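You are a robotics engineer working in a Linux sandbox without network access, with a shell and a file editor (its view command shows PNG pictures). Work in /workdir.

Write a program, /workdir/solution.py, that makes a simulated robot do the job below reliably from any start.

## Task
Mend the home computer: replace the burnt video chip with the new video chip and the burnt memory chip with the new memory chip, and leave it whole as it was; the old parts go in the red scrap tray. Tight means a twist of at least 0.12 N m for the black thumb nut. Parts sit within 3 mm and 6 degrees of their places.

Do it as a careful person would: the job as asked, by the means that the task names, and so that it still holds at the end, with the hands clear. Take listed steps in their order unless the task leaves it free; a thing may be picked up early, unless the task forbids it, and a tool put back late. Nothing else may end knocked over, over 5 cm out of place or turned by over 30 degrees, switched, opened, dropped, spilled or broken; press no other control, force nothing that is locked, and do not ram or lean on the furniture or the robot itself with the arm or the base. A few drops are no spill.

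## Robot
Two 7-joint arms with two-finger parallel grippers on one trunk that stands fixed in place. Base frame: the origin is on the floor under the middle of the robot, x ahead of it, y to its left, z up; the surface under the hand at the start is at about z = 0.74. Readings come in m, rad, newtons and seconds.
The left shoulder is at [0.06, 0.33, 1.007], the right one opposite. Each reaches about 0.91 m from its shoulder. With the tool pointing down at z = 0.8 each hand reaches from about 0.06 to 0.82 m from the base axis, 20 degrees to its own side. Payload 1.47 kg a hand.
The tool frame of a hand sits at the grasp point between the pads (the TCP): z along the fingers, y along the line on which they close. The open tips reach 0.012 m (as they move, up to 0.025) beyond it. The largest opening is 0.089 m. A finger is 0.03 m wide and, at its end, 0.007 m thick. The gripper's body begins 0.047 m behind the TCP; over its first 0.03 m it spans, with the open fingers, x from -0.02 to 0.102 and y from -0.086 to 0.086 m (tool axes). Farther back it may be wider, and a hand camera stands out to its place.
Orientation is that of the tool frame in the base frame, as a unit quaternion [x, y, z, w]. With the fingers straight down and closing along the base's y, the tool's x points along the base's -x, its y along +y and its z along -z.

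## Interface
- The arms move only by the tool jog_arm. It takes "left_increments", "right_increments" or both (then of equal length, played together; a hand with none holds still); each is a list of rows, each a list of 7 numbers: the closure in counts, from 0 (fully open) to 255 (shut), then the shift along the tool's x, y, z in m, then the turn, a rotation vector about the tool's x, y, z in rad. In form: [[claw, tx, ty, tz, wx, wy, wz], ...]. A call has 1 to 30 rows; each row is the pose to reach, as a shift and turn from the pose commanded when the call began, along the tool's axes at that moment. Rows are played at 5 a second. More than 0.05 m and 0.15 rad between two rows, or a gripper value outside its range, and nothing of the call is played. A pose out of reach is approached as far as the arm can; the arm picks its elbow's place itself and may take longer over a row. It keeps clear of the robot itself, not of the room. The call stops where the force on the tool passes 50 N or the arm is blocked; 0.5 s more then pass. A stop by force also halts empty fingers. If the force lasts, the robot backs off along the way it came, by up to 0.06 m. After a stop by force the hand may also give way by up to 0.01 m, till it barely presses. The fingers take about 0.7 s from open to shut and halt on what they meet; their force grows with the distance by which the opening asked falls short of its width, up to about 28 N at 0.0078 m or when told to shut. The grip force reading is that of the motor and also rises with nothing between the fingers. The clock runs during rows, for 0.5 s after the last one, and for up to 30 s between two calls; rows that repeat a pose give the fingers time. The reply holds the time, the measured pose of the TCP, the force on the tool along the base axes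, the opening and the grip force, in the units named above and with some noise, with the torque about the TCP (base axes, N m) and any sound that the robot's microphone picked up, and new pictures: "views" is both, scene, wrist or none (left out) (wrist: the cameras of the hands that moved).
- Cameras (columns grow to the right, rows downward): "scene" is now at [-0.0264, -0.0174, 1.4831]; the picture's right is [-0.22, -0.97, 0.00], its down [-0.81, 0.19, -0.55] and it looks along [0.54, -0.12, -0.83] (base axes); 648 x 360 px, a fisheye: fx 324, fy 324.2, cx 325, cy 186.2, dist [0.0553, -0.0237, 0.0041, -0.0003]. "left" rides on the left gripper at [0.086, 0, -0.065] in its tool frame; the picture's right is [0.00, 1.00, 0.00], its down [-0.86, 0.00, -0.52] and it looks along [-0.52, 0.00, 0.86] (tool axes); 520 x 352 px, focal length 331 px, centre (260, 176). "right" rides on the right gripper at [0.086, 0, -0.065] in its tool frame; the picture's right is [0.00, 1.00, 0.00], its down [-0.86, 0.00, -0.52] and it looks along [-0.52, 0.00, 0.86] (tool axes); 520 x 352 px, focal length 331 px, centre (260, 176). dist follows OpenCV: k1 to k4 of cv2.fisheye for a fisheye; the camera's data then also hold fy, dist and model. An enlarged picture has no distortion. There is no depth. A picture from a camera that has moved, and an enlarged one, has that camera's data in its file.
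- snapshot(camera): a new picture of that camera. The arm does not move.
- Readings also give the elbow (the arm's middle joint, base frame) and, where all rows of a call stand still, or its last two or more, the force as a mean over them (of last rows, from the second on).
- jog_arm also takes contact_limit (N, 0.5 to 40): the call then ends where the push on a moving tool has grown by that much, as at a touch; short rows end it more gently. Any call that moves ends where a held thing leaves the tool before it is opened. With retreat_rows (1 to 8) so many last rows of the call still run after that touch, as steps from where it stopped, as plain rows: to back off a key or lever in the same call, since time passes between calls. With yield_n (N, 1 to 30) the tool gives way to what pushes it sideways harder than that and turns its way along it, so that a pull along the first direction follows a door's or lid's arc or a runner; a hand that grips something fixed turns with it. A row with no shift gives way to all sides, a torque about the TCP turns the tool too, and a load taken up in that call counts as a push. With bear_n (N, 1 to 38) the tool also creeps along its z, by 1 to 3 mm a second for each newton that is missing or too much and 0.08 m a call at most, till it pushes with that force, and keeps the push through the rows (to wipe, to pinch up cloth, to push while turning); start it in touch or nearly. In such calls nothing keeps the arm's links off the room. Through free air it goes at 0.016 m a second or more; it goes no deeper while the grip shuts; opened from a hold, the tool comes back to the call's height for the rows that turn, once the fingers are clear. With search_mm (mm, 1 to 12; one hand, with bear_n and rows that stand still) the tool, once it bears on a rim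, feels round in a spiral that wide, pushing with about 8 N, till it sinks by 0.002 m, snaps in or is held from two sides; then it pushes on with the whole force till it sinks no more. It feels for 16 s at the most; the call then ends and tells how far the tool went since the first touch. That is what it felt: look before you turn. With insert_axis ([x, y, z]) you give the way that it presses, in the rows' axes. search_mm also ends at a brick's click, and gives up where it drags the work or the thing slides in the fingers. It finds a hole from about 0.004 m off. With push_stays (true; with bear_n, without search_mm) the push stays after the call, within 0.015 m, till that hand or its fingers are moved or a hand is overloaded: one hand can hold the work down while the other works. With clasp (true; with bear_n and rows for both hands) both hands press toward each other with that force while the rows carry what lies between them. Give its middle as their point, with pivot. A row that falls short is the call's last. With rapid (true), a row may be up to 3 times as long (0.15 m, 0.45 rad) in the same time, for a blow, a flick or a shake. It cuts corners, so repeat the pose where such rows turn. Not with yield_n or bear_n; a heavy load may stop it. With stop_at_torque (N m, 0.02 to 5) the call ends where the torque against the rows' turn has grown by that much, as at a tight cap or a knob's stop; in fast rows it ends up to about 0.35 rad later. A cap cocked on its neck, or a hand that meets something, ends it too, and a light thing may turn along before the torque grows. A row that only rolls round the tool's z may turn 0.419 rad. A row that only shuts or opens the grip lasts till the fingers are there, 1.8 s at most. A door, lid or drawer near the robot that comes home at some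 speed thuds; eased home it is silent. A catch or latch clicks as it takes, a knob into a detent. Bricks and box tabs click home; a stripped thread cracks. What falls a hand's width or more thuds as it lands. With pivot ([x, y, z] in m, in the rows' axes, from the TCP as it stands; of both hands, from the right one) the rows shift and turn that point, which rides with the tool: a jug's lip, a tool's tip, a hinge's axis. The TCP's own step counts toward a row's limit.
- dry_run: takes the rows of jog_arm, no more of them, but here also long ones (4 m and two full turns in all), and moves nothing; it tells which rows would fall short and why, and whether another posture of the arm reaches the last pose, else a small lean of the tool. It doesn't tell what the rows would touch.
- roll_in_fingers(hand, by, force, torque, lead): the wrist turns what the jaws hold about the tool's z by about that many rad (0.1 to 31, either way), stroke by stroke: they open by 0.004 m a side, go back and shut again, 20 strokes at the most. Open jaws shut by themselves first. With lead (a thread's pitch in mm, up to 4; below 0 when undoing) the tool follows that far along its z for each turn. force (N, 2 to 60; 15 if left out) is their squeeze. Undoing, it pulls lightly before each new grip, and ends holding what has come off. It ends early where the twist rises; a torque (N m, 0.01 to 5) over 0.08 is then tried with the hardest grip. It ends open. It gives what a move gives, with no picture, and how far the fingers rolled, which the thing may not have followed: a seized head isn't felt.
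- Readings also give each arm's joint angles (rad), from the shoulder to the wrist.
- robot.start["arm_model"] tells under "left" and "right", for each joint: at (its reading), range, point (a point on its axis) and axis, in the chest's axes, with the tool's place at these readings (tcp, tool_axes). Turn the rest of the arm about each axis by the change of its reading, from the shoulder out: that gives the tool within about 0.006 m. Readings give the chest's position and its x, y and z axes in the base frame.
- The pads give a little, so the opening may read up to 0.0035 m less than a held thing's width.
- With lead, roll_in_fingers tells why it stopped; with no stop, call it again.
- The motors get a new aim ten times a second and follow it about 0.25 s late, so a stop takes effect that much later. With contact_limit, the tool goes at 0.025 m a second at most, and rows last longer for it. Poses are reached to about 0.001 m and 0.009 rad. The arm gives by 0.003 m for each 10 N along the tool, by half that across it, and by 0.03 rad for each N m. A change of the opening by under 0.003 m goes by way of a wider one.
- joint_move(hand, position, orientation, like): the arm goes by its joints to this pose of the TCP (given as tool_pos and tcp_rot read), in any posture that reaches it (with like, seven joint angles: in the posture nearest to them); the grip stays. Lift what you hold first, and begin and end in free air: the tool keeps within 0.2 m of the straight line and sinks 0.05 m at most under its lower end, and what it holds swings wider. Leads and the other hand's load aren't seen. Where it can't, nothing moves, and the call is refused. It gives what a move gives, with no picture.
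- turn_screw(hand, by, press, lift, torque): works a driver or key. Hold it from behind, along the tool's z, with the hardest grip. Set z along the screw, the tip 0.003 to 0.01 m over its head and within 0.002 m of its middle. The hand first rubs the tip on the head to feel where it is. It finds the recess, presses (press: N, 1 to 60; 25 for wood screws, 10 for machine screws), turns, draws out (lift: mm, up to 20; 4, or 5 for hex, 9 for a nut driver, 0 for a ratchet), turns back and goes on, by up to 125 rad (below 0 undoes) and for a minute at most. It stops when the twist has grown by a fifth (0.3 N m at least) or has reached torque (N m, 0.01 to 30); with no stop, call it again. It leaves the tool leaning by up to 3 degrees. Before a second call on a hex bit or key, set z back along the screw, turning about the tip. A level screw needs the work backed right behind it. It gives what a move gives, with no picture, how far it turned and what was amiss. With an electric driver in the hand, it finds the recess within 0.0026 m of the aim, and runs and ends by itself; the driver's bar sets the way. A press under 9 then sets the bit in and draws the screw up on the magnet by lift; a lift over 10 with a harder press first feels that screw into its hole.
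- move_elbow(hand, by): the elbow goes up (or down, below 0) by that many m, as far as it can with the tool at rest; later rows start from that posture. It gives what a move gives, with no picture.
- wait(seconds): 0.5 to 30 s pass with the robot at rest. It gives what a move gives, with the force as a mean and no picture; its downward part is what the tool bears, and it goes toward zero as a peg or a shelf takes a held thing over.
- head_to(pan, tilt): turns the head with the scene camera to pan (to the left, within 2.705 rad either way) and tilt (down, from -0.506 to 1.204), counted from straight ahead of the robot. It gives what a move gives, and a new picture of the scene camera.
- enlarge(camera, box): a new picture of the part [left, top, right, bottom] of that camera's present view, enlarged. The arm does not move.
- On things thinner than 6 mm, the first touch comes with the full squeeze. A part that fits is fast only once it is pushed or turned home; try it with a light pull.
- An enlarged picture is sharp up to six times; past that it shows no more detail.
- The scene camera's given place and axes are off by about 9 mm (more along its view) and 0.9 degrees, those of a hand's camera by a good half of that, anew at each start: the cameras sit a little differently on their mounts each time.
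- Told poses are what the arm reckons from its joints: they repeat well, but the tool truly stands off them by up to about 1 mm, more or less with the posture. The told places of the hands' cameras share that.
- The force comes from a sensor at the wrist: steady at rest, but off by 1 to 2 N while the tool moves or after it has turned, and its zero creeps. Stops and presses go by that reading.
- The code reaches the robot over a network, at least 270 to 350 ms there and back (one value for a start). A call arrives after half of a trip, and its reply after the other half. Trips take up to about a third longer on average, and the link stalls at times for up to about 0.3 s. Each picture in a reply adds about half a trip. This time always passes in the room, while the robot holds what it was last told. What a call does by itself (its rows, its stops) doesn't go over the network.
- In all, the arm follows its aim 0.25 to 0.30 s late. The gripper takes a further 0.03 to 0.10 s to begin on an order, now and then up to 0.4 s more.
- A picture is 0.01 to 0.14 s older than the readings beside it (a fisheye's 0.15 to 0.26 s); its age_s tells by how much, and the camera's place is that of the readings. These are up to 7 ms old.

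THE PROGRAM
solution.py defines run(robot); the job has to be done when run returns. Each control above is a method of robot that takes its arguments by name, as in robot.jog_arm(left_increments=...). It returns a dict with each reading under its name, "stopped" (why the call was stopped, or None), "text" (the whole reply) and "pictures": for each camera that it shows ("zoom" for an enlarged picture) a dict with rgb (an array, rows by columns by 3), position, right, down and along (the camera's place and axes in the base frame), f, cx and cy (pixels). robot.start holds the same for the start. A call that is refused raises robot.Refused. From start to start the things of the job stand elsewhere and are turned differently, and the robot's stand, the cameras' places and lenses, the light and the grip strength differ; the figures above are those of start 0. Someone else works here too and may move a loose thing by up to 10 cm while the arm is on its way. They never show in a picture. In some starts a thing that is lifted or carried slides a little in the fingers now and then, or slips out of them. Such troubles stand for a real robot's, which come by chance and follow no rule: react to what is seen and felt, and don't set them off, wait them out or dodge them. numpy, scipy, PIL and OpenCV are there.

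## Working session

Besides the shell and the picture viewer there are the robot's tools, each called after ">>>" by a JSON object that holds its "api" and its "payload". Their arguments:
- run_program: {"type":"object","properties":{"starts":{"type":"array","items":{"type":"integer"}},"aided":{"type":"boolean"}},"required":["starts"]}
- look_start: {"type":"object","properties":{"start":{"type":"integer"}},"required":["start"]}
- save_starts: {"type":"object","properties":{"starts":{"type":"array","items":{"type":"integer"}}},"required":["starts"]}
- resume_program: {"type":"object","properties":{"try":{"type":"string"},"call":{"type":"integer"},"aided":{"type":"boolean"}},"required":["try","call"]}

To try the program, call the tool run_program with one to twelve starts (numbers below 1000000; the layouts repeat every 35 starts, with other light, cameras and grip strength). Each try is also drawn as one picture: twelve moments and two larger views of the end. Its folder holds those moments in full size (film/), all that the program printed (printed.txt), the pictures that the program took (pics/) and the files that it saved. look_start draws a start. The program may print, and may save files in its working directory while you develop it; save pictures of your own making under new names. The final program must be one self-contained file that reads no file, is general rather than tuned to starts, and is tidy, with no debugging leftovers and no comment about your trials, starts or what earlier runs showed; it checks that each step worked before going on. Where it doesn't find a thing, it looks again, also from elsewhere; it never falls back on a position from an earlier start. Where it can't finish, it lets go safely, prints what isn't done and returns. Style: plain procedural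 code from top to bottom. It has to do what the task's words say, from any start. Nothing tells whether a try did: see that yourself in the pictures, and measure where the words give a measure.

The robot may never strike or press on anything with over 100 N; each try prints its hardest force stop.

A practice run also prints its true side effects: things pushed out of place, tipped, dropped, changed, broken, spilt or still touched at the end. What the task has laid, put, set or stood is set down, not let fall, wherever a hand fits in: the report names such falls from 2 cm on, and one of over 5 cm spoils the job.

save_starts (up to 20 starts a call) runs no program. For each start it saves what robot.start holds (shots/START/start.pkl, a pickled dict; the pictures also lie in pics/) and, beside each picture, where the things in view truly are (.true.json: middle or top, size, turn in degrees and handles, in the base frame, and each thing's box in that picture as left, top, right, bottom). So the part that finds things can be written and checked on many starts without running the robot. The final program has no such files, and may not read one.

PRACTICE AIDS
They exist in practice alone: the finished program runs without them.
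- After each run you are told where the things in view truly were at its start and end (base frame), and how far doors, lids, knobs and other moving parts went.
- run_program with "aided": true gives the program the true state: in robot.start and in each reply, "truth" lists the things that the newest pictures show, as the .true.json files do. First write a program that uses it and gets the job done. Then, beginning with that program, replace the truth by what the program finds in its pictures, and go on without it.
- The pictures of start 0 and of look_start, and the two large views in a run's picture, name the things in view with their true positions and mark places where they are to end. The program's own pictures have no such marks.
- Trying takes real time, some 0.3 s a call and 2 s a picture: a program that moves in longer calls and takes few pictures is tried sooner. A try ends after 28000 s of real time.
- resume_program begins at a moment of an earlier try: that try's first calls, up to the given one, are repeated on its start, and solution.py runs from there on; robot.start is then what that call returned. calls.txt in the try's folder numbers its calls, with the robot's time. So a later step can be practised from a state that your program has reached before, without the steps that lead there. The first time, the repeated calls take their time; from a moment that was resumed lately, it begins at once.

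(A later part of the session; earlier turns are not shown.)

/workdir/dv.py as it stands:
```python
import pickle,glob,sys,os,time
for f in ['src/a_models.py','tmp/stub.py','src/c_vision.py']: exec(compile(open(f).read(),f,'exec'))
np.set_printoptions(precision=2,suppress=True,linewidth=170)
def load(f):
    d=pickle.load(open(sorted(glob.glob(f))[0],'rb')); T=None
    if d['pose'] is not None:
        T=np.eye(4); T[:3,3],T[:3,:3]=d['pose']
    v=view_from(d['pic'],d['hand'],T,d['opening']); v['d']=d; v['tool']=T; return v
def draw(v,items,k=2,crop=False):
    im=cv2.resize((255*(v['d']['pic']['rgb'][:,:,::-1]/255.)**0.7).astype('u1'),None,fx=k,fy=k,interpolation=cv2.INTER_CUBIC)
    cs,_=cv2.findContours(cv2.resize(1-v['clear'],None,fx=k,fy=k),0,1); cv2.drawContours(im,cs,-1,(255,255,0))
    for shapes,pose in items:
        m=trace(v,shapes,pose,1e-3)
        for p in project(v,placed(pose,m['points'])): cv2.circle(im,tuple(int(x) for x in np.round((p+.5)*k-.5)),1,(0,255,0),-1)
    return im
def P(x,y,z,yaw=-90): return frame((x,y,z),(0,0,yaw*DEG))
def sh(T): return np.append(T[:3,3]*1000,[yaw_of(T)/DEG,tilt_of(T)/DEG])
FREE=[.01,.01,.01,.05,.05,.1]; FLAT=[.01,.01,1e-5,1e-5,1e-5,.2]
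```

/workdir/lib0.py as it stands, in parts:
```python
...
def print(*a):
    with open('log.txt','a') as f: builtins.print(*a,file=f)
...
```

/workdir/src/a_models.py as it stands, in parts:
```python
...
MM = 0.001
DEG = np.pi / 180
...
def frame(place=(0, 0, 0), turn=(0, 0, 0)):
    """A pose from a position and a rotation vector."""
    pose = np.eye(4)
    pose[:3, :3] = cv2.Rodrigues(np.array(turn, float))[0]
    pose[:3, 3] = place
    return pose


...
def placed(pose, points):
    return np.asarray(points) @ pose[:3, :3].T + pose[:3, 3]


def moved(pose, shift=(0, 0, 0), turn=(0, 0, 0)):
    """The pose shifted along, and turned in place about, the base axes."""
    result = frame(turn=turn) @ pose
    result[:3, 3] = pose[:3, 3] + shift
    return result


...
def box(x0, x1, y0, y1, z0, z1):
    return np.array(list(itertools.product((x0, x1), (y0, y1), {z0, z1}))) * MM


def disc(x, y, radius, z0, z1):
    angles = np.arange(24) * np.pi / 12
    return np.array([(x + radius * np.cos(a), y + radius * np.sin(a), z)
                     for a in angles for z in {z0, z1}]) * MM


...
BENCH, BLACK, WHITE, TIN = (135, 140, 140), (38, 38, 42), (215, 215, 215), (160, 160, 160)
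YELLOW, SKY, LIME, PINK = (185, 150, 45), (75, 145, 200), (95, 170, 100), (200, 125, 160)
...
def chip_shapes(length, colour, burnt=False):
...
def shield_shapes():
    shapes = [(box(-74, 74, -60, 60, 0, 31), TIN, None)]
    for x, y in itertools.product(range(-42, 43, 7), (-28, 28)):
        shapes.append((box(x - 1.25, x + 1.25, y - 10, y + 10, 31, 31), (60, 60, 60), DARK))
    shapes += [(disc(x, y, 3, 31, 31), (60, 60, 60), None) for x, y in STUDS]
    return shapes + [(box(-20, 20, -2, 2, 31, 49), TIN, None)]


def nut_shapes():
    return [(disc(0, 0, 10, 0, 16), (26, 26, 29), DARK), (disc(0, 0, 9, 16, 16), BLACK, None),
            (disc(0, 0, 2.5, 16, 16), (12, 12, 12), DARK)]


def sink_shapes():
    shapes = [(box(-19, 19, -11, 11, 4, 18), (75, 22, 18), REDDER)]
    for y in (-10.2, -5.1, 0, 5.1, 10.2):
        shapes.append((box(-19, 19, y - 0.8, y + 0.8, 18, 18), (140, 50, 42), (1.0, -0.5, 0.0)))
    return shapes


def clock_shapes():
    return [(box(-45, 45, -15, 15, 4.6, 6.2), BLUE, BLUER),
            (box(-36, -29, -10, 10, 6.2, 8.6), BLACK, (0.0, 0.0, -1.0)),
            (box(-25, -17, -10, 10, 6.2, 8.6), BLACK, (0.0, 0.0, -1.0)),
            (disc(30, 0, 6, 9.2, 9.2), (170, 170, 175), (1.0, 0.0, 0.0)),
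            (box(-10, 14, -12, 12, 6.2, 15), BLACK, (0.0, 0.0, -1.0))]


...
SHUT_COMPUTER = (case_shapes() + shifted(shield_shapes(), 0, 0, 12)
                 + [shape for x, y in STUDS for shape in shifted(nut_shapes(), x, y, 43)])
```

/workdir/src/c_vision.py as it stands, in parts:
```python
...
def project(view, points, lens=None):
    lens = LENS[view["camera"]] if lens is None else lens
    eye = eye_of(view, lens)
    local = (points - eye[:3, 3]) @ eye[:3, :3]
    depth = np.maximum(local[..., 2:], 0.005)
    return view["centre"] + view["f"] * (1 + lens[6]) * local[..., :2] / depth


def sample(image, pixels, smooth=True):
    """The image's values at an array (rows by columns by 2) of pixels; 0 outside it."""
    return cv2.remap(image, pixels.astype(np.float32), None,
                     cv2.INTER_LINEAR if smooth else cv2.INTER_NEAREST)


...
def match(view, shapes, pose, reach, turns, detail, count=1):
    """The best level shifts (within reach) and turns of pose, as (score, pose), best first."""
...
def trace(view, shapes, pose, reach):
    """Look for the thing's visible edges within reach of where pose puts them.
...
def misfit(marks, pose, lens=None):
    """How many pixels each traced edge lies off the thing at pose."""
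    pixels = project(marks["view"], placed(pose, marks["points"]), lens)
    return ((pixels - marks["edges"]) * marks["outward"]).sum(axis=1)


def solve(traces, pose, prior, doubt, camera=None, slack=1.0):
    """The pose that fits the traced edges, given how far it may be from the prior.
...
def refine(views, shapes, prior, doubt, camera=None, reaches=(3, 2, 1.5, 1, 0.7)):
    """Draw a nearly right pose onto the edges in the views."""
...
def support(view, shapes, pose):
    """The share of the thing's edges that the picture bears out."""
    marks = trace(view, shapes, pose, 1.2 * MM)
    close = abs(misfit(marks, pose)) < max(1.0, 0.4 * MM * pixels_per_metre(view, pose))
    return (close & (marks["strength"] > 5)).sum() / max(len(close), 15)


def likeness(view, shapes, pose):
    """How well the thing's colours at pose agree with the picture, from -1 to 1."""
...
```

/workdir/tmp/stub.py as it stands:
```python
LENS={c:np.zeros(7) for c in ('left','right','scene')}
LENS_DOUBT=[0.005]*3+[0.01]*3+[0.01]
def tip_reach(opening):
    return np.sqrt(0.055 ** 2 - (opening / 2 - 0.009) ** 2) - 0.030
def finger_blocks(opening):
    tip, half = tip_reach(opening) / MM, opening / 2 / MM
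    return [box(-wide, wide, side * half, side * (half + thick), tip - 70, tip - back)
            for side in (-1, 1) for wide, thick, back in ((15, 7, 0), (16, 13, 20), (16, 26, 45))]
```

```bash
cd /workdir && cat > t3.py <<'EOF'
exec(open('dv.py').read())
from scipy.optimize import least_squares
def lock(v,shapes,T0):
    s,T=match(v,shapes,T0,0.04,np.arange(-4,5,2)*DEG,170)[0]
    c=[refine([v],shapes,T@frame((k*.007,0,0)),FREE) for k in (-1,0,1)]
    sc=[support(v,shapes,t) for t in c]; print(np.round(sc,2),[round(likeness(v,shapes,t),2) for t in c])
    return c[int(np.argmax(sc))]
def fitshape(items,shapes,idx,free=(1,1,1,1,1),reach=1.5):
    # items: (view,pose); fit shift xyz and size xy of the shapes idx
    shapes=list(shapes)
    for r in (reach,1,0.6):
        pts=np.vstack([shapes[i][0] for i in idx]); mid=(pts.min(0)+pts.max(0))/2; half=np.ptp(pts,axis=0)/2
        only=[(p,c,t if i in idx else None) for i,(p,c,t) in enumerate(shapes)]
        trs=[(trace(v,only,T,r*MM),T) for v,T in items]
        def warp(p,x): return p+x[:3]*MM+(p-mid)*[x[3]*MM/half[0],x[4]*MM/half[1],0]
        def res(x): return np.concatenate([misfit(dict(m,points=warp(m['points'],x)),T)*np.clip((m['strength']-2)/10,0,1) for m,T in trs]+[x*np.where(free,0.3,1000)])
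        s=least_squares(res,np.zeros(5),loss='cauchy',f_scale=0.7)
        for i in idx: shapes[i]=(warp(shapes[i][0],s.x),)+shapes[i][1:]
    pts=np.vstack([shapes[i][0] for i in idx])
    print('  fit',idx[:3],'min',pts.min(0)*1000,'max',pts.max(0)*1000,'n',len(s.fun),'mad',round(np.median(abs(s.fun)),2))
    return shapes
if __name__=='__main__':
  for run,c in (('007_start8',(0.565,0.118)),('007_start3',(0.565,0.018))):
    LENS['left']=np.zeros(7)
    vs=[load(f) for f in sorted(glob.glob(f'runs/{run}/*closed*'))]+[load(f'runs/{run}/d004*')]
    T0=P(c[0]+0.012,c[1]-0.01,0.74,-88)
    trs=[trace(v,SHUT_COMPUTER,lock(v,SHUT_COMPUTER,T0),1e-3) for v in vs]
    T=solve(trs,T0,T0,[.03,.03,1e-5,1e-5,1e-5,.1],'left',20)
    vs+=[load(f'runs/{run}/d006*'),load(f'runs/{run}/d008*')]
    T=refine(vs,SHUT_COMPUTER,T,FLAT,'left',(1.5,1,.7,.7))
    print(sh(T),LENS['left']*1000,[round(support(v,SHUT_COMPUTER,T),2) for v in vs])
    for v in vs: print('   ',sh(refine([v],SHUT_COMPUTER,T,FREE)),sh(refine([v],SHUT_COMPUTER,T,FLAT)))
    pickle.dump((LENS['left'],T),open(f'tmp/cal_{run}.pkl','wb'))
    it=[(v,T) for v in vs[:5]]
    for i,(p,c,t) in enumerate(SHUT_COMPUTER):
        if t is not None and not 14<=i<=35: fitshape(it,SHUT_COMPUTER,[i])
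EOF
python3 t3.py
```

```text
[0.78 0.93 0.82] [np.float64(0.52), np.float64(0.66), np.float64(0.58)]
[0.79 0.87 0.78] [np.float64(0.45), np.float64(0.56), np.float64(0.47)]
[0.74 0.89 0.75] [np.float64(0.43), np.float64(0.51), np.float64(0.48)]
[0.78 0.91 0.79] [np.float64(0.47), np.float64(0.61), np.float64(0.39)]
[0.81 0.94 0.72] [np.float64(0.42), np.float64(0.52), np.float64(0.5)]
[563.12 118.76 740.   -90.07   0.  ] [-1.97  0.57  3.97  7.   -6.18 10.52 -4.99] [np.float64(0.93), np.float64(0.87), np.float64(0.89), np.float64(0.91), np.float64(0.94), np.float64(0.87), np.float64(0.83)]
    [562.85 118.64 740.08 -90.04   0.26] [563.06 118.78 740.   -90.1    0.  ]
    [562.99 118.32 740.43 -89.93   0.46] [563.14 118.84 740.   -90.07   0.  ]
    [563.19 118.82 740.49 -90.01   0.11] [562.96 118.73 740.   -89.99   0.  ]
    [563.26 119.09 740.42 -90.04   0.18] [563.37 118.8  740.   -90.01   0.  ]
    [562.87 118.63 739.99 -90.08   0.33] [563.04 118.76 740.   -90.09   0.  ]
    [563.17 118.49 740.1  -90.1    0.17] [563.34 118.7  740.   -90.19   0.  ]
    [562.78 118.95 740.18 -89.85   0.46] [563.28 118.74 740.   -90.13   0.  ]
  fit [5] min [104.36 -42.73  22.42] max [128.65 -32.79  22.42] n 75 mad 0.09
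  fit [6] min [ 97.59 -40.79  22.28] max [103.09 -34.91  22.28] n 22 mad 0.08
  fit [9] min [104.46  -7.09  22.06] max [128.88   3.15  22.06] n 96 mad 0.2
  fit [10] min [97.55 -4.99 22.01] max [103.07   0.91  22.01] n 41 mad 0.12
  fit [12] min [-43.31 -38.09  42.89] max [-40.82 -18.09  42.89] n 208 mad 0.09
  fit [13] min [-43.34  17.94  42.79] max [-40.84  37.96  42.79] n 195 mad 0.16
  fit [36] min [ 40.75 -37.99  43.31] max [ 43.25 -18.    43.31] n 152 mad 0.09
  fit [37] min [40.72 17.91 43.23] max [43.22 37.99 43.23] n 152 mad 0.11
  fit [42] min [-71.55  37.77  42.51] max [-51.19  58.34  58.51] n 266 mad 0.38
  fit [44] min [-64.21  45.16  58.7 ] max [-58.78  50.75  58.7 ] n 81 mad 0.25
  fit [45] min [52.41 38.09 43.12] max [72.79 57.59 59.12] n 219 mad 0.3
  fit [47] min [59.85 45.19 59.15] max [65.43 50.8  59.15] n 71 mad 0.16
  fit [48] min [ 52.85 -58.52  41.85] max [ 72.7  -37.57  57.85] n 151 mad 0.42
  fit [50] min [ 59.84 -50.5   59.49] max [ 65.4  -45.14  59.49] n 57 mad 0.11
[0.79 0.92 0.79] [np.float64(0.56), np.float64(0.68), np.float64(0.6)]
[0.71 0.79 0.89] [np.float64(0.44), np.float64(0.5), np.float64(0.53)]
[0.75 0.9  0.76] [np.float64(0.43), np.float64(0.51), np.float64(0.48)]
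[0.92 0.79 0.73] [np.float64(0.56), np.float64(0.38), np.float64(0.28)]
[0.82 0.69 0.64] [np.float64(0.47), np.float64(0.4), np.float64(0.38)]
[565.47  20.3  740.   -89.95   0.  ] [  2.1   -1.33 -10.64   6.98  -5.51  -4.74   8.54] [np.float64(0.9), np.float64(0.87), np.float64(0.9), np.float64(0.92), np.float64(0.95), np.float64(0.86), np.float64(0.85)]
    [565.29  20.24 739.95 -89.93   0.15] [565.33  20.13 740.   -89.97   0.  ]
    [565.15  19.4  740.77 -89.87   0.64] [565.35  20.29 740.   -90.     0.  ]
    [565.26  20.4  739.54 -89.9    0.08] [565.54  20.34 740.   -89.88   0.  ]
    [565.68  20.15 739.8  -89.9    0.18] [565.57  20.26 740.   -89.96   0.  ]
    [565.46  20.33 740.08 -89.9    0.04] [565.49  20.33 740.   -89.92   0.  ]
    [565.48  19.92 740.33 -89.96   0.08] [565.57  20.29 740.   -89.98   0.  ]
    [565.01  20.41 740.72 -89.8    0.53] [565.62  20.53 740.   -90.05   0.  ]
  fit [5] min [103.67 -42.45  22.45] max [127.82 -32.56  22.45] n 68 mad 0.07
  fit [6] min [ 97.11 -40.84  21.92] max [102.61 -34.77  21.92] n 20 mad 0.07
  fit [9] min [104.4   -7.16  21.59] max [128.62   3.07  21.59] n 108 mad 0.11
  fit [10] min [97.41 -5.08 21.61] max [103.02   0.89  21.61] n 38 mad 0.08
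  fit [12] min [-43.17 -37.95  43.01] max [-40.81 -18.02  43.01] n 187 mad 0.12
  fit [13] min [-43.17  18.05  42.98] max [-40.75  37.96  42.98] n 175 mad 0.18
  fit [36] min [ 40.79 -38.    42.95] max [ 43.24 -18.06  42.95] n 139 mad 0.24
  fit [37] min [40.76 17.92 42.93] max [43.23 37.94 42.93] n 161 mad 0.14
  fit [42] min [-71.08  38.1   42.08] max [-50.92  58.17  58.08] n 224 mad 0.41
  fit [44] min [-64.01  45.3   58.81] max [-58.66  50.8   58.81] n 74 mad 0.29
  fit [45] min [52.57 39.   42.58] max [72.95 57.78 58.58] n 194 mad 0.39
  fit [47] min [60.05 45.16 58.79] max [65.53 50.68 58.79] n 64 mad 0.16
  fit [48] min [ 52.48 -57.78  42.51] max [ 73.04 -38.1   58.51] n 148 mad 0.36
  fit [50] min [ 60.12 -50.98  58.66] max [ 65.73 -45.25  58.66] n 65 mad 0.24
```

```bash
cd /workdir && python3 - <<'EOF'
s=open('src/a_models.py').read()
s=s.replace("range(-42, 43, 7)","range(-44, 41, 7)").replace("box(x - 1.25, x + 1.25, y - 10","box(x, x + 2.5, y - 10").replace("disc(0, 0, 2.5, 16, 16)","disc(0, 0, 2.75, 16, 16)")
open('src/a_models.py','w').write(s)
EOF
python3 t3.py | grep -v -e '^ ' -e '^\[0' ; cat > t4.py <<'EOF'
from t3 import *
LENS['left'],T=pickle.load(open('tmp/cal_007_start3.pkl','rb'))
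def L(*g): return [load(f) for x in g for f in sorted(glob.glob('runs/'+x))]
ins=L('009_start3/d009*','009_start3/d011*')
full=L('007_start3/*inside*','008_start3/*.pkl')
print([os.path.basename(f) for f in sorted(glob.glob('runs/008_start3/*.pkl'))])
def at(x,y,z): return T@frame((x*MM,y*MM,z*MM))
print('cpu'); s=chip_shapes(51,WHITE)
for i in (2,3): fitshape([(v,at(-4,1,13)) for v in ins+full],s,[i],reach=2.5)
print('vid'); s=chip_shapes(51,YELLOW,1)
for i in (2,3): fitshape([(v,at(-4,36,13)) for v in ins+L('009_start3/d012*')],s,[i],reach=2.5)
print('mem'); s=chip_shapes(36,SKY,1)
for i in (2,3): fitshape([(v,at(-6,-35,13)) for v in ins+L('009_start3/d016*')],s,[i],reach=2.5)
def rectify(v,pose,z,w,h,k=8):
    x,y=np.meshgrid(np.arange(-w,w,1/k),-np.arange(-h,h,1/k))
    im=sample(v['d']['pic']['rgb'],project(v,placed(pose,np.dstack([x,y,0*x+z])*MM)))
    im=(255*(im[:,:,::-1]/255.)**0.7).astype('u1').copy()
    for a in range(-w//5*5,w,5):
        for b in range(-h//5*5,h,5): cv2.circle(im,((a+w)*k,(h-b)*k),2 if a==0 or b==0 else 1,(0,255,255),-1)
    return im
print('sink'); s=sink_shapes()
for i in range(6): fitshape([(v,at(-4,36,18)) for v in full+L('009_start3/d000*')],s,[i],reach=1.5)
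print('clock'); s=clock_shapes()
for i in range(5): fitshape([(v,at(-6,-35,21)) for v in full+L('009_start3/d004*')],s,[i],reach=3)
rows=[np.hstack([rectify(v,at(-6,-35,21),7,52,20),rectify(v,at(-4,36,18),18,30,20)]) for v in full[:4]]
cv2.imwrite('tmp/a.png',np.vstack(rows))
EOF
python3 t4.py
```

```text
[563.14 118.05 740.   -90.1    0.  ] [-1.98  0.6   4.32  7.24 -6.26 11.13 -7.91] [np.float64(0.96), np.float64(0.9), np.float64(0.91), np.float64(0.92), np.float64(0.96), np.float64(0.89), np.float64(0.83)]
[565.5   19.59 740.   -89.97   0.  ] [  2.11  -1.21 -10.24   7.72  -5.72  -4.45   5.38] [np.float64(0.95), np.float64(0.91), np.float64(0.91), np.float64(0.93), np.float64(0.96), np.float64(0.89), np.float64(0.84)]
['d000_inside.pkl', 'd001_sink.pkl', 'd002_board.pkl', 'd003_inside.pkl', 'd004_sink.pkl', 'd005_board.pkl', 'd006_inside.pkl', 'd007_sink.pkl', 'd008_board.pkl']
cpu
  fit [2] min [-14.9   -5.13   8.86] max [20.26  5.08  8.86] n 1476 mad 0.2
  fit [3] min [-24.81  -2.98   8.77] max [-18.98   2.93   8.77] n 314 mad 0.18
vid
  fit [2] min [-14.79  -5.15   9.  ] max [20.29  5.14  9.  ] n 245 mad 0.3
  fit [3] min [-24.72  -2.95   8.92] max [-18.88   2.95   8.92] n 98 mad 0.35
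mem
  fit [2] min [-10.29  -5.27   8.44] max [14.05  4.98  8.44] n 167 mad 0.33
  fit [3] min [-17.26  -3.16   8.46] max [-11.51   2.83   8.46] n 88 mad 0.39
sink
  fit [0] min [-18.27 -11.56   3.5 ] max [18.66 11.14 17.5 ] n 926 mad 0.32
  fit [1] min [-18.89 -10.99  17.8 ] max [19.16 -9.05 17.8 ] n 1280 mad 0.25
  fit [2] min [-18.87  -5.94  17.74] max [19.15 -4.05 17.74] n 1120 mad 0.24
  fit [3] min [-18.9   -0.94  17.73] max [19.15  0.95 17.73] n 1091 mad 0.24
  fit [4] min [-18.82   4.09  17.71] max [19.2   5.97 17.71] n 949 mad 0.26
  fit [5] min [-18.85   9.1   17.7 ] max [19.18 11.05 17.7 ] n 955 mad 0.23
clock
  fit [0] min [-44.74 -15.01   4.81] max [44.91 14.83  6.41] n 1501 mad 0.32
  fit [1] min [-37.46 -10.     6.75] max [-30.48   9.83   9.15] n 641 mad 0.21
  fit [2] min [-26.43  -9.98   6.74] max [-19.48   9.82   9.14] n 619 mad 0.18
  fit [3] min [24.16 -6.19  9.36] max [36.31  5.88  9.36] n 407 mad 0.25
  fit [4] min [ -9.11 -11.7    5.81] max [13.48 10.79 14.61] n 1084 mad 0.44
```

View /workdir/tmp/a.png

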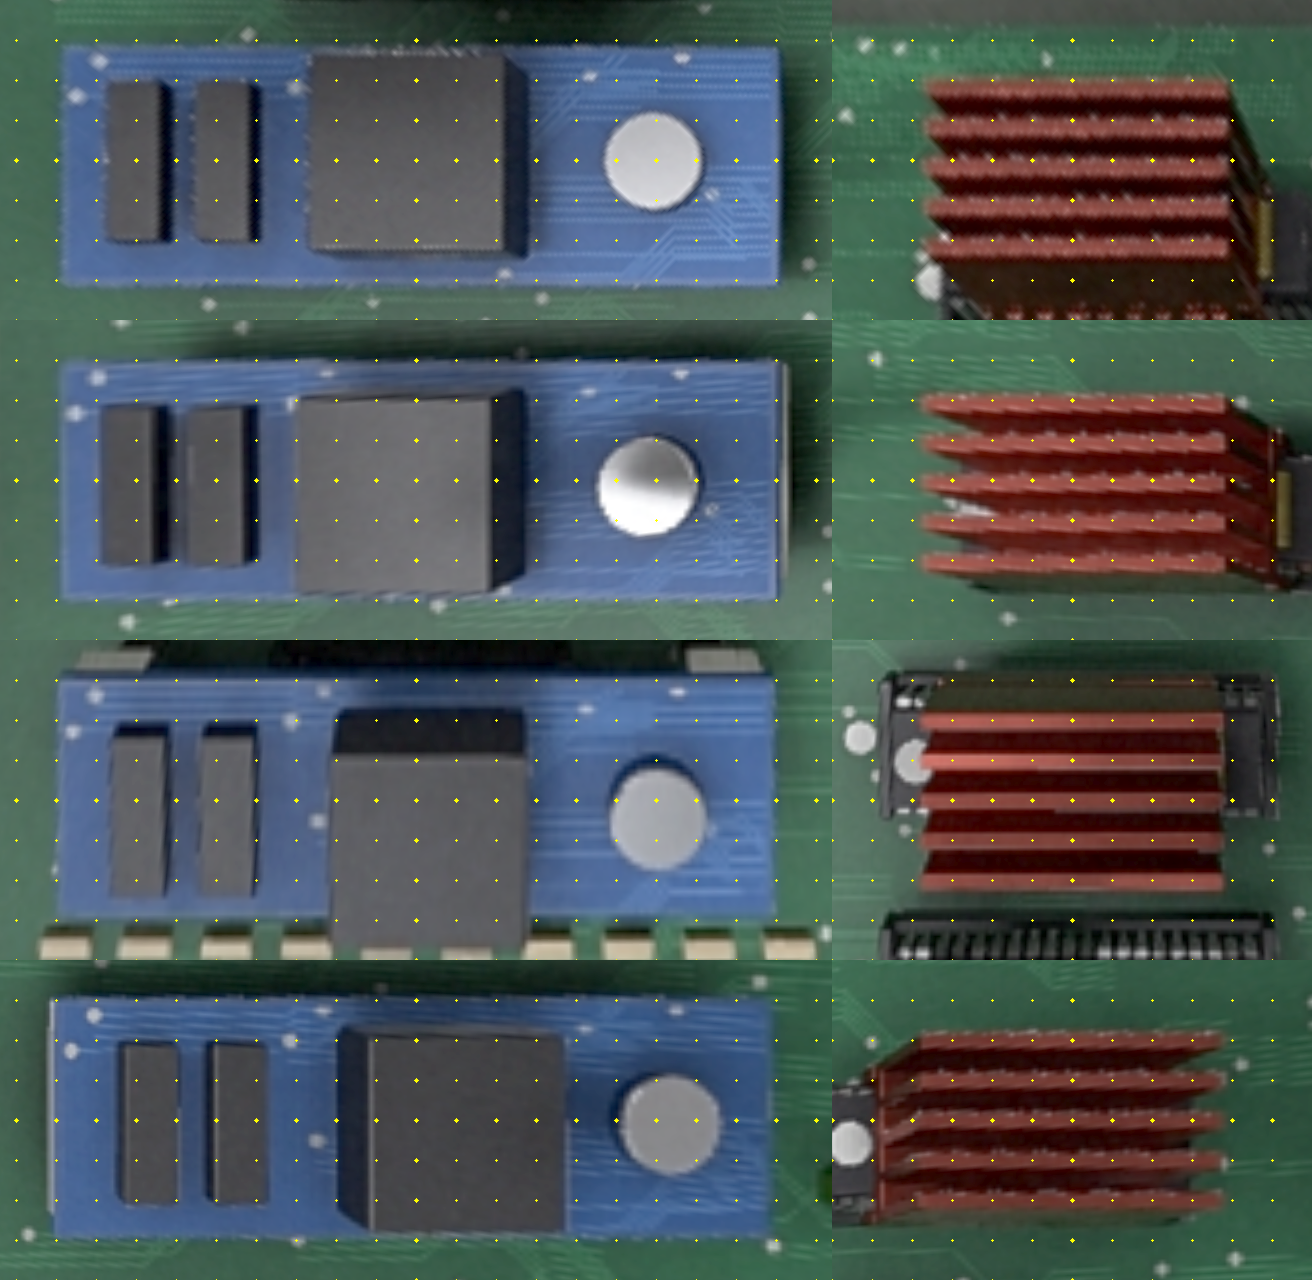

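```bash
cd /workdir && df -h . | tail -1; du -sh runs; ls runs/009_start3/pics | head -8; cat runs/009_start3/pics/$(ls runs/009_start3/pics | grep json | tail -1); grep -h -o "stopped[^|]*" runs/*/log.txt | sed 's/[0-9.]\+/N/g' | sort | uniq -c; grep -h -o "[^|]*reach[^|]*" runs/*/log.txt runs/*/printed.txt| sed 's/[0-9.]\+/N/g' | sort | uniq -c | head; grep -h -o "heard[^|]*" runs/*/log.txt | sort | uniq -c; head -5 runs/009_start3/calls.txt | cut -c1-200; python3 -c "
import json
for f in ['shots/3/pics/000_scene.true.json']:
    d=json.load(open(f)); 
    for t in (d if isinstance(d,list) else d.get('things',d)): print(str(t)[:200])
" | head -8
```

```text
/dev/vda        252G  1.6G   80G   2% /
125M	runs
137_left.json
137_left.png
141_zoom.json
141_zoom.png
144_zoom.json
144_zoom.png
153_left.json
153_left.png
{"position": [0.5656, 0.1056, 0.8941], "right": [1.0, 0.0064, -0.0003], "down": [0.0057, -0.8569, 0.5155], "along": [0.003, -0.5155, -0.8569], "f": 629.1, "cx": 261.0, "cy": 180.8, "age_s": 0.024}     14 stopped in row N (left hand): TOUCH
      1 stopped in row N (left hand): the torque grew by the amount asked; the commanded pose is now the measured one
      1 l goto [ N -N  N] err [-N  N   N] N F [-N, N, N] op N N jN N left hand out of reach, approached as far as the arm can: row N (row N: joint N at its end (N is at the shoulder); short by N m and N rad)
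      1 l goto [ N -N  N] err [-N N  N] N F [-N, N, N] op N N jN N left hand out of reach, approached as far as the arm can: row N (row N: joint N at its end (N is at the shoulder); short by N m and N rad)
      1 l goto [ N -N  N] err [-N N N] N F [-N, -N, -N] op N N jN N left hand out of reach, approached as far as the arm can: row N (row N: joint N at its end (N is at the shoulder); short by N m and N rad)
      1 l goto [N N N] err [-N   N  -N] N F [N, N, -N] op N N jN N left hand out of reach, approached as far as the arm can: row N (row N: joint N at its end (N is at the shoulder); short by N m and N rad)
      1 l goto [N N N] err [-N  N N] N F [N, -N, -N] op N N jN N left hand out of reach, approached as far as the arm can: row N (row N: joint N at its end (N is at the shoulder); short by N m and N rad)
      2 left hand out of reach, approached as far as the arm can: row N (row N: the arm is stretched; short by N m and N rad)
      4 heard: pop
      4 heard: pop    next 0 0 0
      1 heard: pop    next 0 0 3
      4 heard: pop    next 0 2 0
      4 heard: pop    next 0 3 0
      4 heard: pop    next 1 0 0
      3 heard: pop    next 2 0 0
      1 heard: snap
     19 heard: snap 
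1 0.9 s jog_arm
2 3.8 s jog_arm
3 5.9 s jog_arm
4 6.2 s snapshot
5 7.7 s jog_arm
{'name': 'tin shield', 'centre': [0.565, 0.018, 0.777], 'size': [0.148, 0.12, 0.048], 'yaw': -90.0, 'tilt': 0, 'foot_top_z': [0.752, 0.801], 'box': [373, 265, 436, 320]}
{'name': 'new video chip', 'centre': [0.696, 0.074, 0.748], 'size': [0.051, 0.016, 0.009], 'yaw': 123.0, 'tilt': 32, 'foot_top_z': [0.74, 0.756], 'box': [387, 252, 404, 260]}
{'name': 'new memory chip', 'centre': [0.385, -0.014, 0.745], 'size': [0.036, 0.016, 0.009], 'yaw': 155.0, 'tilt': 0, 'foot_top_z': [0.74, 0.749], 'box': [394, 347, 408, 361]}
{'name': 'sound chip', 'centre': [0.527, -0.096, 0.758], 'size': [0.036, 0.016, 0.009], 'yaw': -90.0, 'tilt': 0, 'foot_top_z': [0.753, 0.762], 'box': [435, 308, 450, 318]}
{'name': 'system chip', 'centre': [0.563, -0.096, 0.758], 'size': [0.036, 0.016, 0.009], 'yaw': -90.0, 'tilt': 0, 'foot_top_z': [0.753, 0.762], 'box': [438, 297, 452, 307]}
{'name': 'black thumb nut', 'centre': [0.613, 0.08, 0.791], 'size': [0.02, 0.02, 0.016], 'yaw': -90.0, 'tilt': 0, 'foot_top_z': [0.783, 0.799]}
{'name': 'black thumb nut', 'centre': [0.613, -0.044, 0.791], 'size': [0.02, 0.02, 0.016], 'yaw': -90.0, 'tilt': 0, 'foot_top_z': [0.783, 0.799], 'box': [428, 273, 436, 281]}
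{'name': 'black thumb nut', 'centre': [0.517, -0.044, 0.791], 'size': [0.02, 0.02, 0.016], 'yaw': -90.0, 'tilt': 0, 'foot_top_z': [0.783, 0.799], 'box': [422, 300, 432, 309]}
```

```bash
cd /workdir && grep -h -i "left the\|held" runs/*/log.txt runs/*/printed.txt | cut -c1-400 | head -5; grep -h "snap" runs/*/log.txt | head -3 | cut -c1-300; python3 - <<'EOF'
import json,glob
seen={}
for f in sorted(glob.glob('shots/*/pics/000_scene.true.json')):
    for t in json.load(open(f)):
        seen.setdefault(t['name'],t)
for k,t in seen.items(): print(k,t.get('centre'),t.get('size'),t.get('foot_top_z'))
EOF
cat > t4.py <<'EOF'
from t3 import *
LENS['left'],T=pickle.load(open('tmp/cal_007_start3.pkl','rb'))
def finger_blocks(opening):
    tip, half = tip_reach(opening) / MM, opening / 2 / MM
    return [box(-wide, wide, side * half, side * (half + thick), tip - 70, tip - back)
            for side in (-1, 1) for wide, thick, back in ((15, 7, 0), (16, 15, 17), (17, 28, 36))]
ims=[]
for g in ('007_start3/d002*','009_start3/d000*','009_start3/d014*','007_start3/d005*','007_start3/d012*','009_start3/d006*'):
    v=load('runs/'+g); im=(255*(v['d']['pic']['rgb'][:,:,::-1]/255.)**0.6).astype('u1').copy()
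    for b in finger_blocks(v['d']['opening']):
        h=cv2.convexHull(project(v,placed(moved(v['tool'],(.0007,.0011,-.0014)),b)).astype(np.int32)); cv2.polylines(im,[h],True,(255,255,0))
    ims.append(cv2.resize(im,(520,352)))
cv2.imwrite('tmp/a.png',np.vstack([np.hstack(ims[:3]),np.hstack(ims[3:])]))
EOF
python3 t4.py
```

```text
   t 175.9 [0.6123, 0.08, 0.823] yaw -20.1 F [-0.2, 1.1, 0.1] M [-0.1, 0.05, -0.04] open 0.0199 28.1 q [0.829, 0.675, -0.504, 1.606, 0.368, 0.953, 2.995] it has come off its thread and is still held fingers rolled: -6.283 | strokes: 3 | stopped: it has come off its thread and is still held
{'stopped': 'it has come off its thread and is still held', 't': 175.9, 'fingers rolled': -6.283, 'strokes': 3, 'pictures': {}}
   t 175.9 [0.6134, 0.0805, 0.8257] yaw -20.6 F [0.0, -0.8, -0.2] M [0.1, -0.03, 0.02] open 0.0199 27.7 q [0.829, 0.665, -0.501, 1.616, 0.365, 0.942, 2.988] it has come off its thread and is still held fingers rolled: -6.283 | strokes: 3 | stopped: it has come off its thread and is still held
l goto [0.6128 0.0806 0.8595] err [ 4.  -5.  -1.1] 1.31 F [0.3, -0.2, 0.1] op 0.0 22.3 j7 2.662 stopped in row 5 (left hand): the held thing left the tool; the commanded pose is now the measured one
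l goto [ 0.6119 -0.0424  0.8591] err [ 1.2 -8.7  1. ] 1.99 F [0.5, -0.3, -0.5] op 0.0 22.8 j7 2.655 stopped in row 5 (left hand): the held thing left the tool; the commanded pose is now the measured one
        3 [-0.1  0.4  0.5] [0.3, -0.6, -1.5] heard: snap | TOUCH
        3 [0.1 0.6 0.4] [-2.0, 0.9, 0.1] heard: snap | TOUCH
        3 [-0.1  0.7  0.1] [-0.2, -0.4, -1.7] heard: snap | TOUCHTraceback (most recent call last):
  File "<stdin>", line 5, in <module>
TypeError: string indices must be integers, not 'str'
```

View /workdir/tmp/a.png

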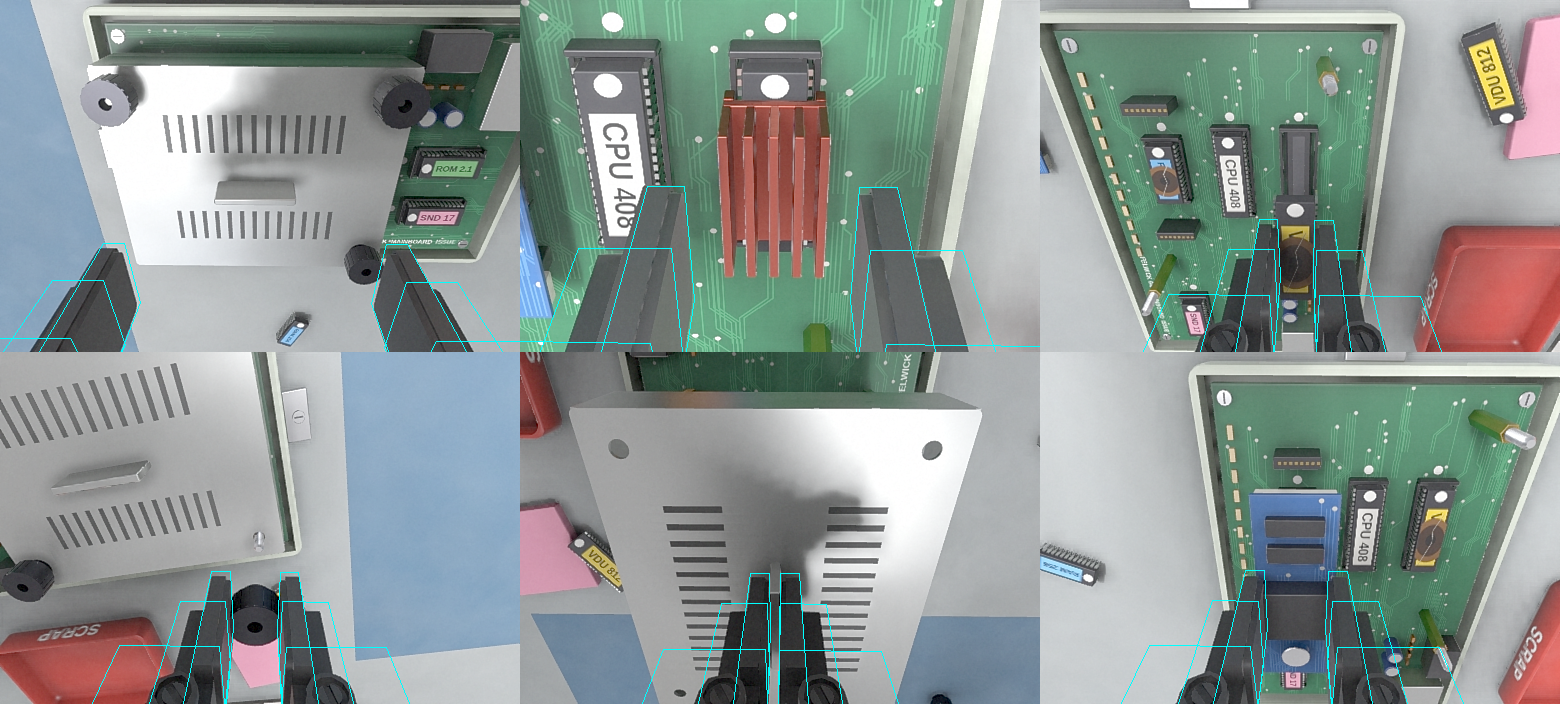

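```bash
cd /workdir && grep -l "left the tool" runs/*/log.txt runs/*/printed.txt; grep -h -B4 -A3 "left the tool" runs/*/log.txt runs/*/printed.txt | cut -c1-190 | head -20;  python3 - <<'EOF'
import json,glob
seen={}
for f in sorted(glob.glob('shots/*/pics/000_scene.true.json')):
    d=json.load(open(f))
    for t in d['things']:
        seen.setdefault(t['name'],t)
for k,t in seen.items(): print(k,t.get('centre'),t.get('size'),t.get('foot_top_z'))
EOF
```

```text
runs/006_start3/printed.txt
runs/006_start8/printed.txt
  t 47.2 [0.612, 0.0808, 0.8167] F [-1.7, 5.4, -4.2] Mz 0.0 op 0.0199 28.2 j7 2.651 
  t 55.6 [0.6121, 0.0806, 0.8181] F [-5.3, 5.3, -2.1] Mz 0.01 op 0.0184 28.3 j7 2.651 
  t 63.9 [0.6128, 0.0806, 0.8195] F [-6.9, 5.2, 0.3] Mz -0.01 op 0.0187 28.1 j7 2.642 
real 90.07821297645569
l goto [0.6128 0.0806 0.8595] err [ 4.  -5.  -1.1] 1.31 F [0.3, -0.2, 0.1] op 0.0 22.3 j7 2.662 stopped in row 5 (left hand): the held thing left the tool; the commanded pose is now the meas
l goto [0.4   0.25  0.858] err [ 0.7 -0.5 -0.7] 0.12 F [0.2, -1.7, -0.4] op 0.0 22.5 j7 1.051 
l goto [0.4   0.25  0.783] err [ 0.1  0.2 -0.3] 0.24 F [0.4, -2.0, -0.2] op 0.0 22.6 j7 0.974 
l goto [0.4   0.25  0.763] err [0.1 0.2 1.4] 0.12 F [0.0, -0.1, 0.2] op 0.0 22.7 j7 0.948 stopped in row 1 (left hand): the force on the tool changed by as much as was asked; the commanded p
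--
  t 126.8 [0.6128, -0.0433, 0.8176] F [2.4, 2.6, -3.3] Mz 0.0 op 0.0187 27.7 j7 2.646 
  t 135.1 [0.612, -0.0428, 0.8175] F [-2.4, 6.5, -2.8] Mz 0.02 op 0.0196 27.8 j7 2.656 
  t 143.4 [0.6119, -0.0424, 0.8191] F [-9.0, 9.9, -1.1] Mz 0.01 op 0.0184 28.3 j7 2.649 
real 210.76821970939636
l goto [ 0.6119 -0.0424  0.8591] err [ 1.2 -8.7  1. ] 1.99 F [0.5, -0.3, -0.5] op 0.0 22.8 j7 2.655 stopped in row 5 (left hand): the held thing left the tool; the commanded pose is now the 
l goto [0.4   0.3   0.858] err [-1.3 -0.1  0.7] 0.28 F [0.2, -1.2, 0.0] op 0.0 22.7 j7 0.745 
l goto [0.4   0.3   0.783] err [ 0.6  0.5 -0.3] 0.38 F [0.0, -1.4, -0.2] op 0.0 22.9 j7 0.726 
l goto [0.4   0.3   0.763] err [-0.9 -0.1  1.6] 0.44 F [0.4, 0.1, 0.6] op 0.0 22.8 j7 0.712 stopped in row 1 (left hand): the force on the tool changed by as much as was asked; the commanded
--
  t 13.1 [0.6126, 0.1802, 0.8113] F [1.9, 1.5, -4.7] Mz -0.02 op 0.0188 28.1 j7 2.503 
  t 21.4 [0.613, 0.1799, 0.8152] F [1.3, 1.2, -3.7] Mz 0.02 op 0.0199 27.7 j7 2.635 
tin shield [0.665, 0.018, 0.777] [0.148, 0.12, 0.048] [0.752, 0.801]
new video chip [0.53, -0.008, 0.745] [0.051, 0.016, 0.009] [0.74, 0.749]
new memory chip [0.854, 0.099, 0.75] [0.036, 0.016, 0.009] [0.74, 0.761]
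sound chip [0.627, -0.096, 0.758] [0.036, 0.016, 0.009] [0.753, 0.762]
system chip [0.663, -0.096, 0.758] [0.036, 0.016, 0.009] [0.753, 0.762]
black thumb nut [0.713, 0.08, 0.791] [0.02, 0.02, 0.016] [0.783, 0.799]
scrap None [0.119, 0.084] None
control panel [0.69, -0.285, 0.753] [0.22, 0.15, 0.003] [0.752, 0.755]
panel rest [0.69, -0.285, 0.746] [0.132, 0.1, 0.012] [0.74, 0.752]
yellow cloth [0.613, 0.555, 0.76] None None
arcade stick case [0.615, -0.43, 0.771] [0.22, 0.15, 0.063] [0.74, 0.803]
chip pad [0.79, 0.105, 0.744] [0.072, 0.076, 0.008] [0.74, 0.748]
red scrap tray [0.74, -0.185, 0.751] [0.125, 0.09, 0.022] [0.74, 0.762]
dust washer [0.76, -0.425, 0.751] [0.038, 0.038, 0.002] [0.75, 0.752]
washer stand [0.76, -0.425, 0.747] [0.034, 0.034, 0.015] [0.74, 0.755]
lever unit [0.725, -0.505, 0.781] [0.052, 0.052, 0.083] [0.74, 0.823]
encoder board [0.725, -0.505, 0.745] [0.066, 0.04, 0.011] [0.74, 0.751]
```

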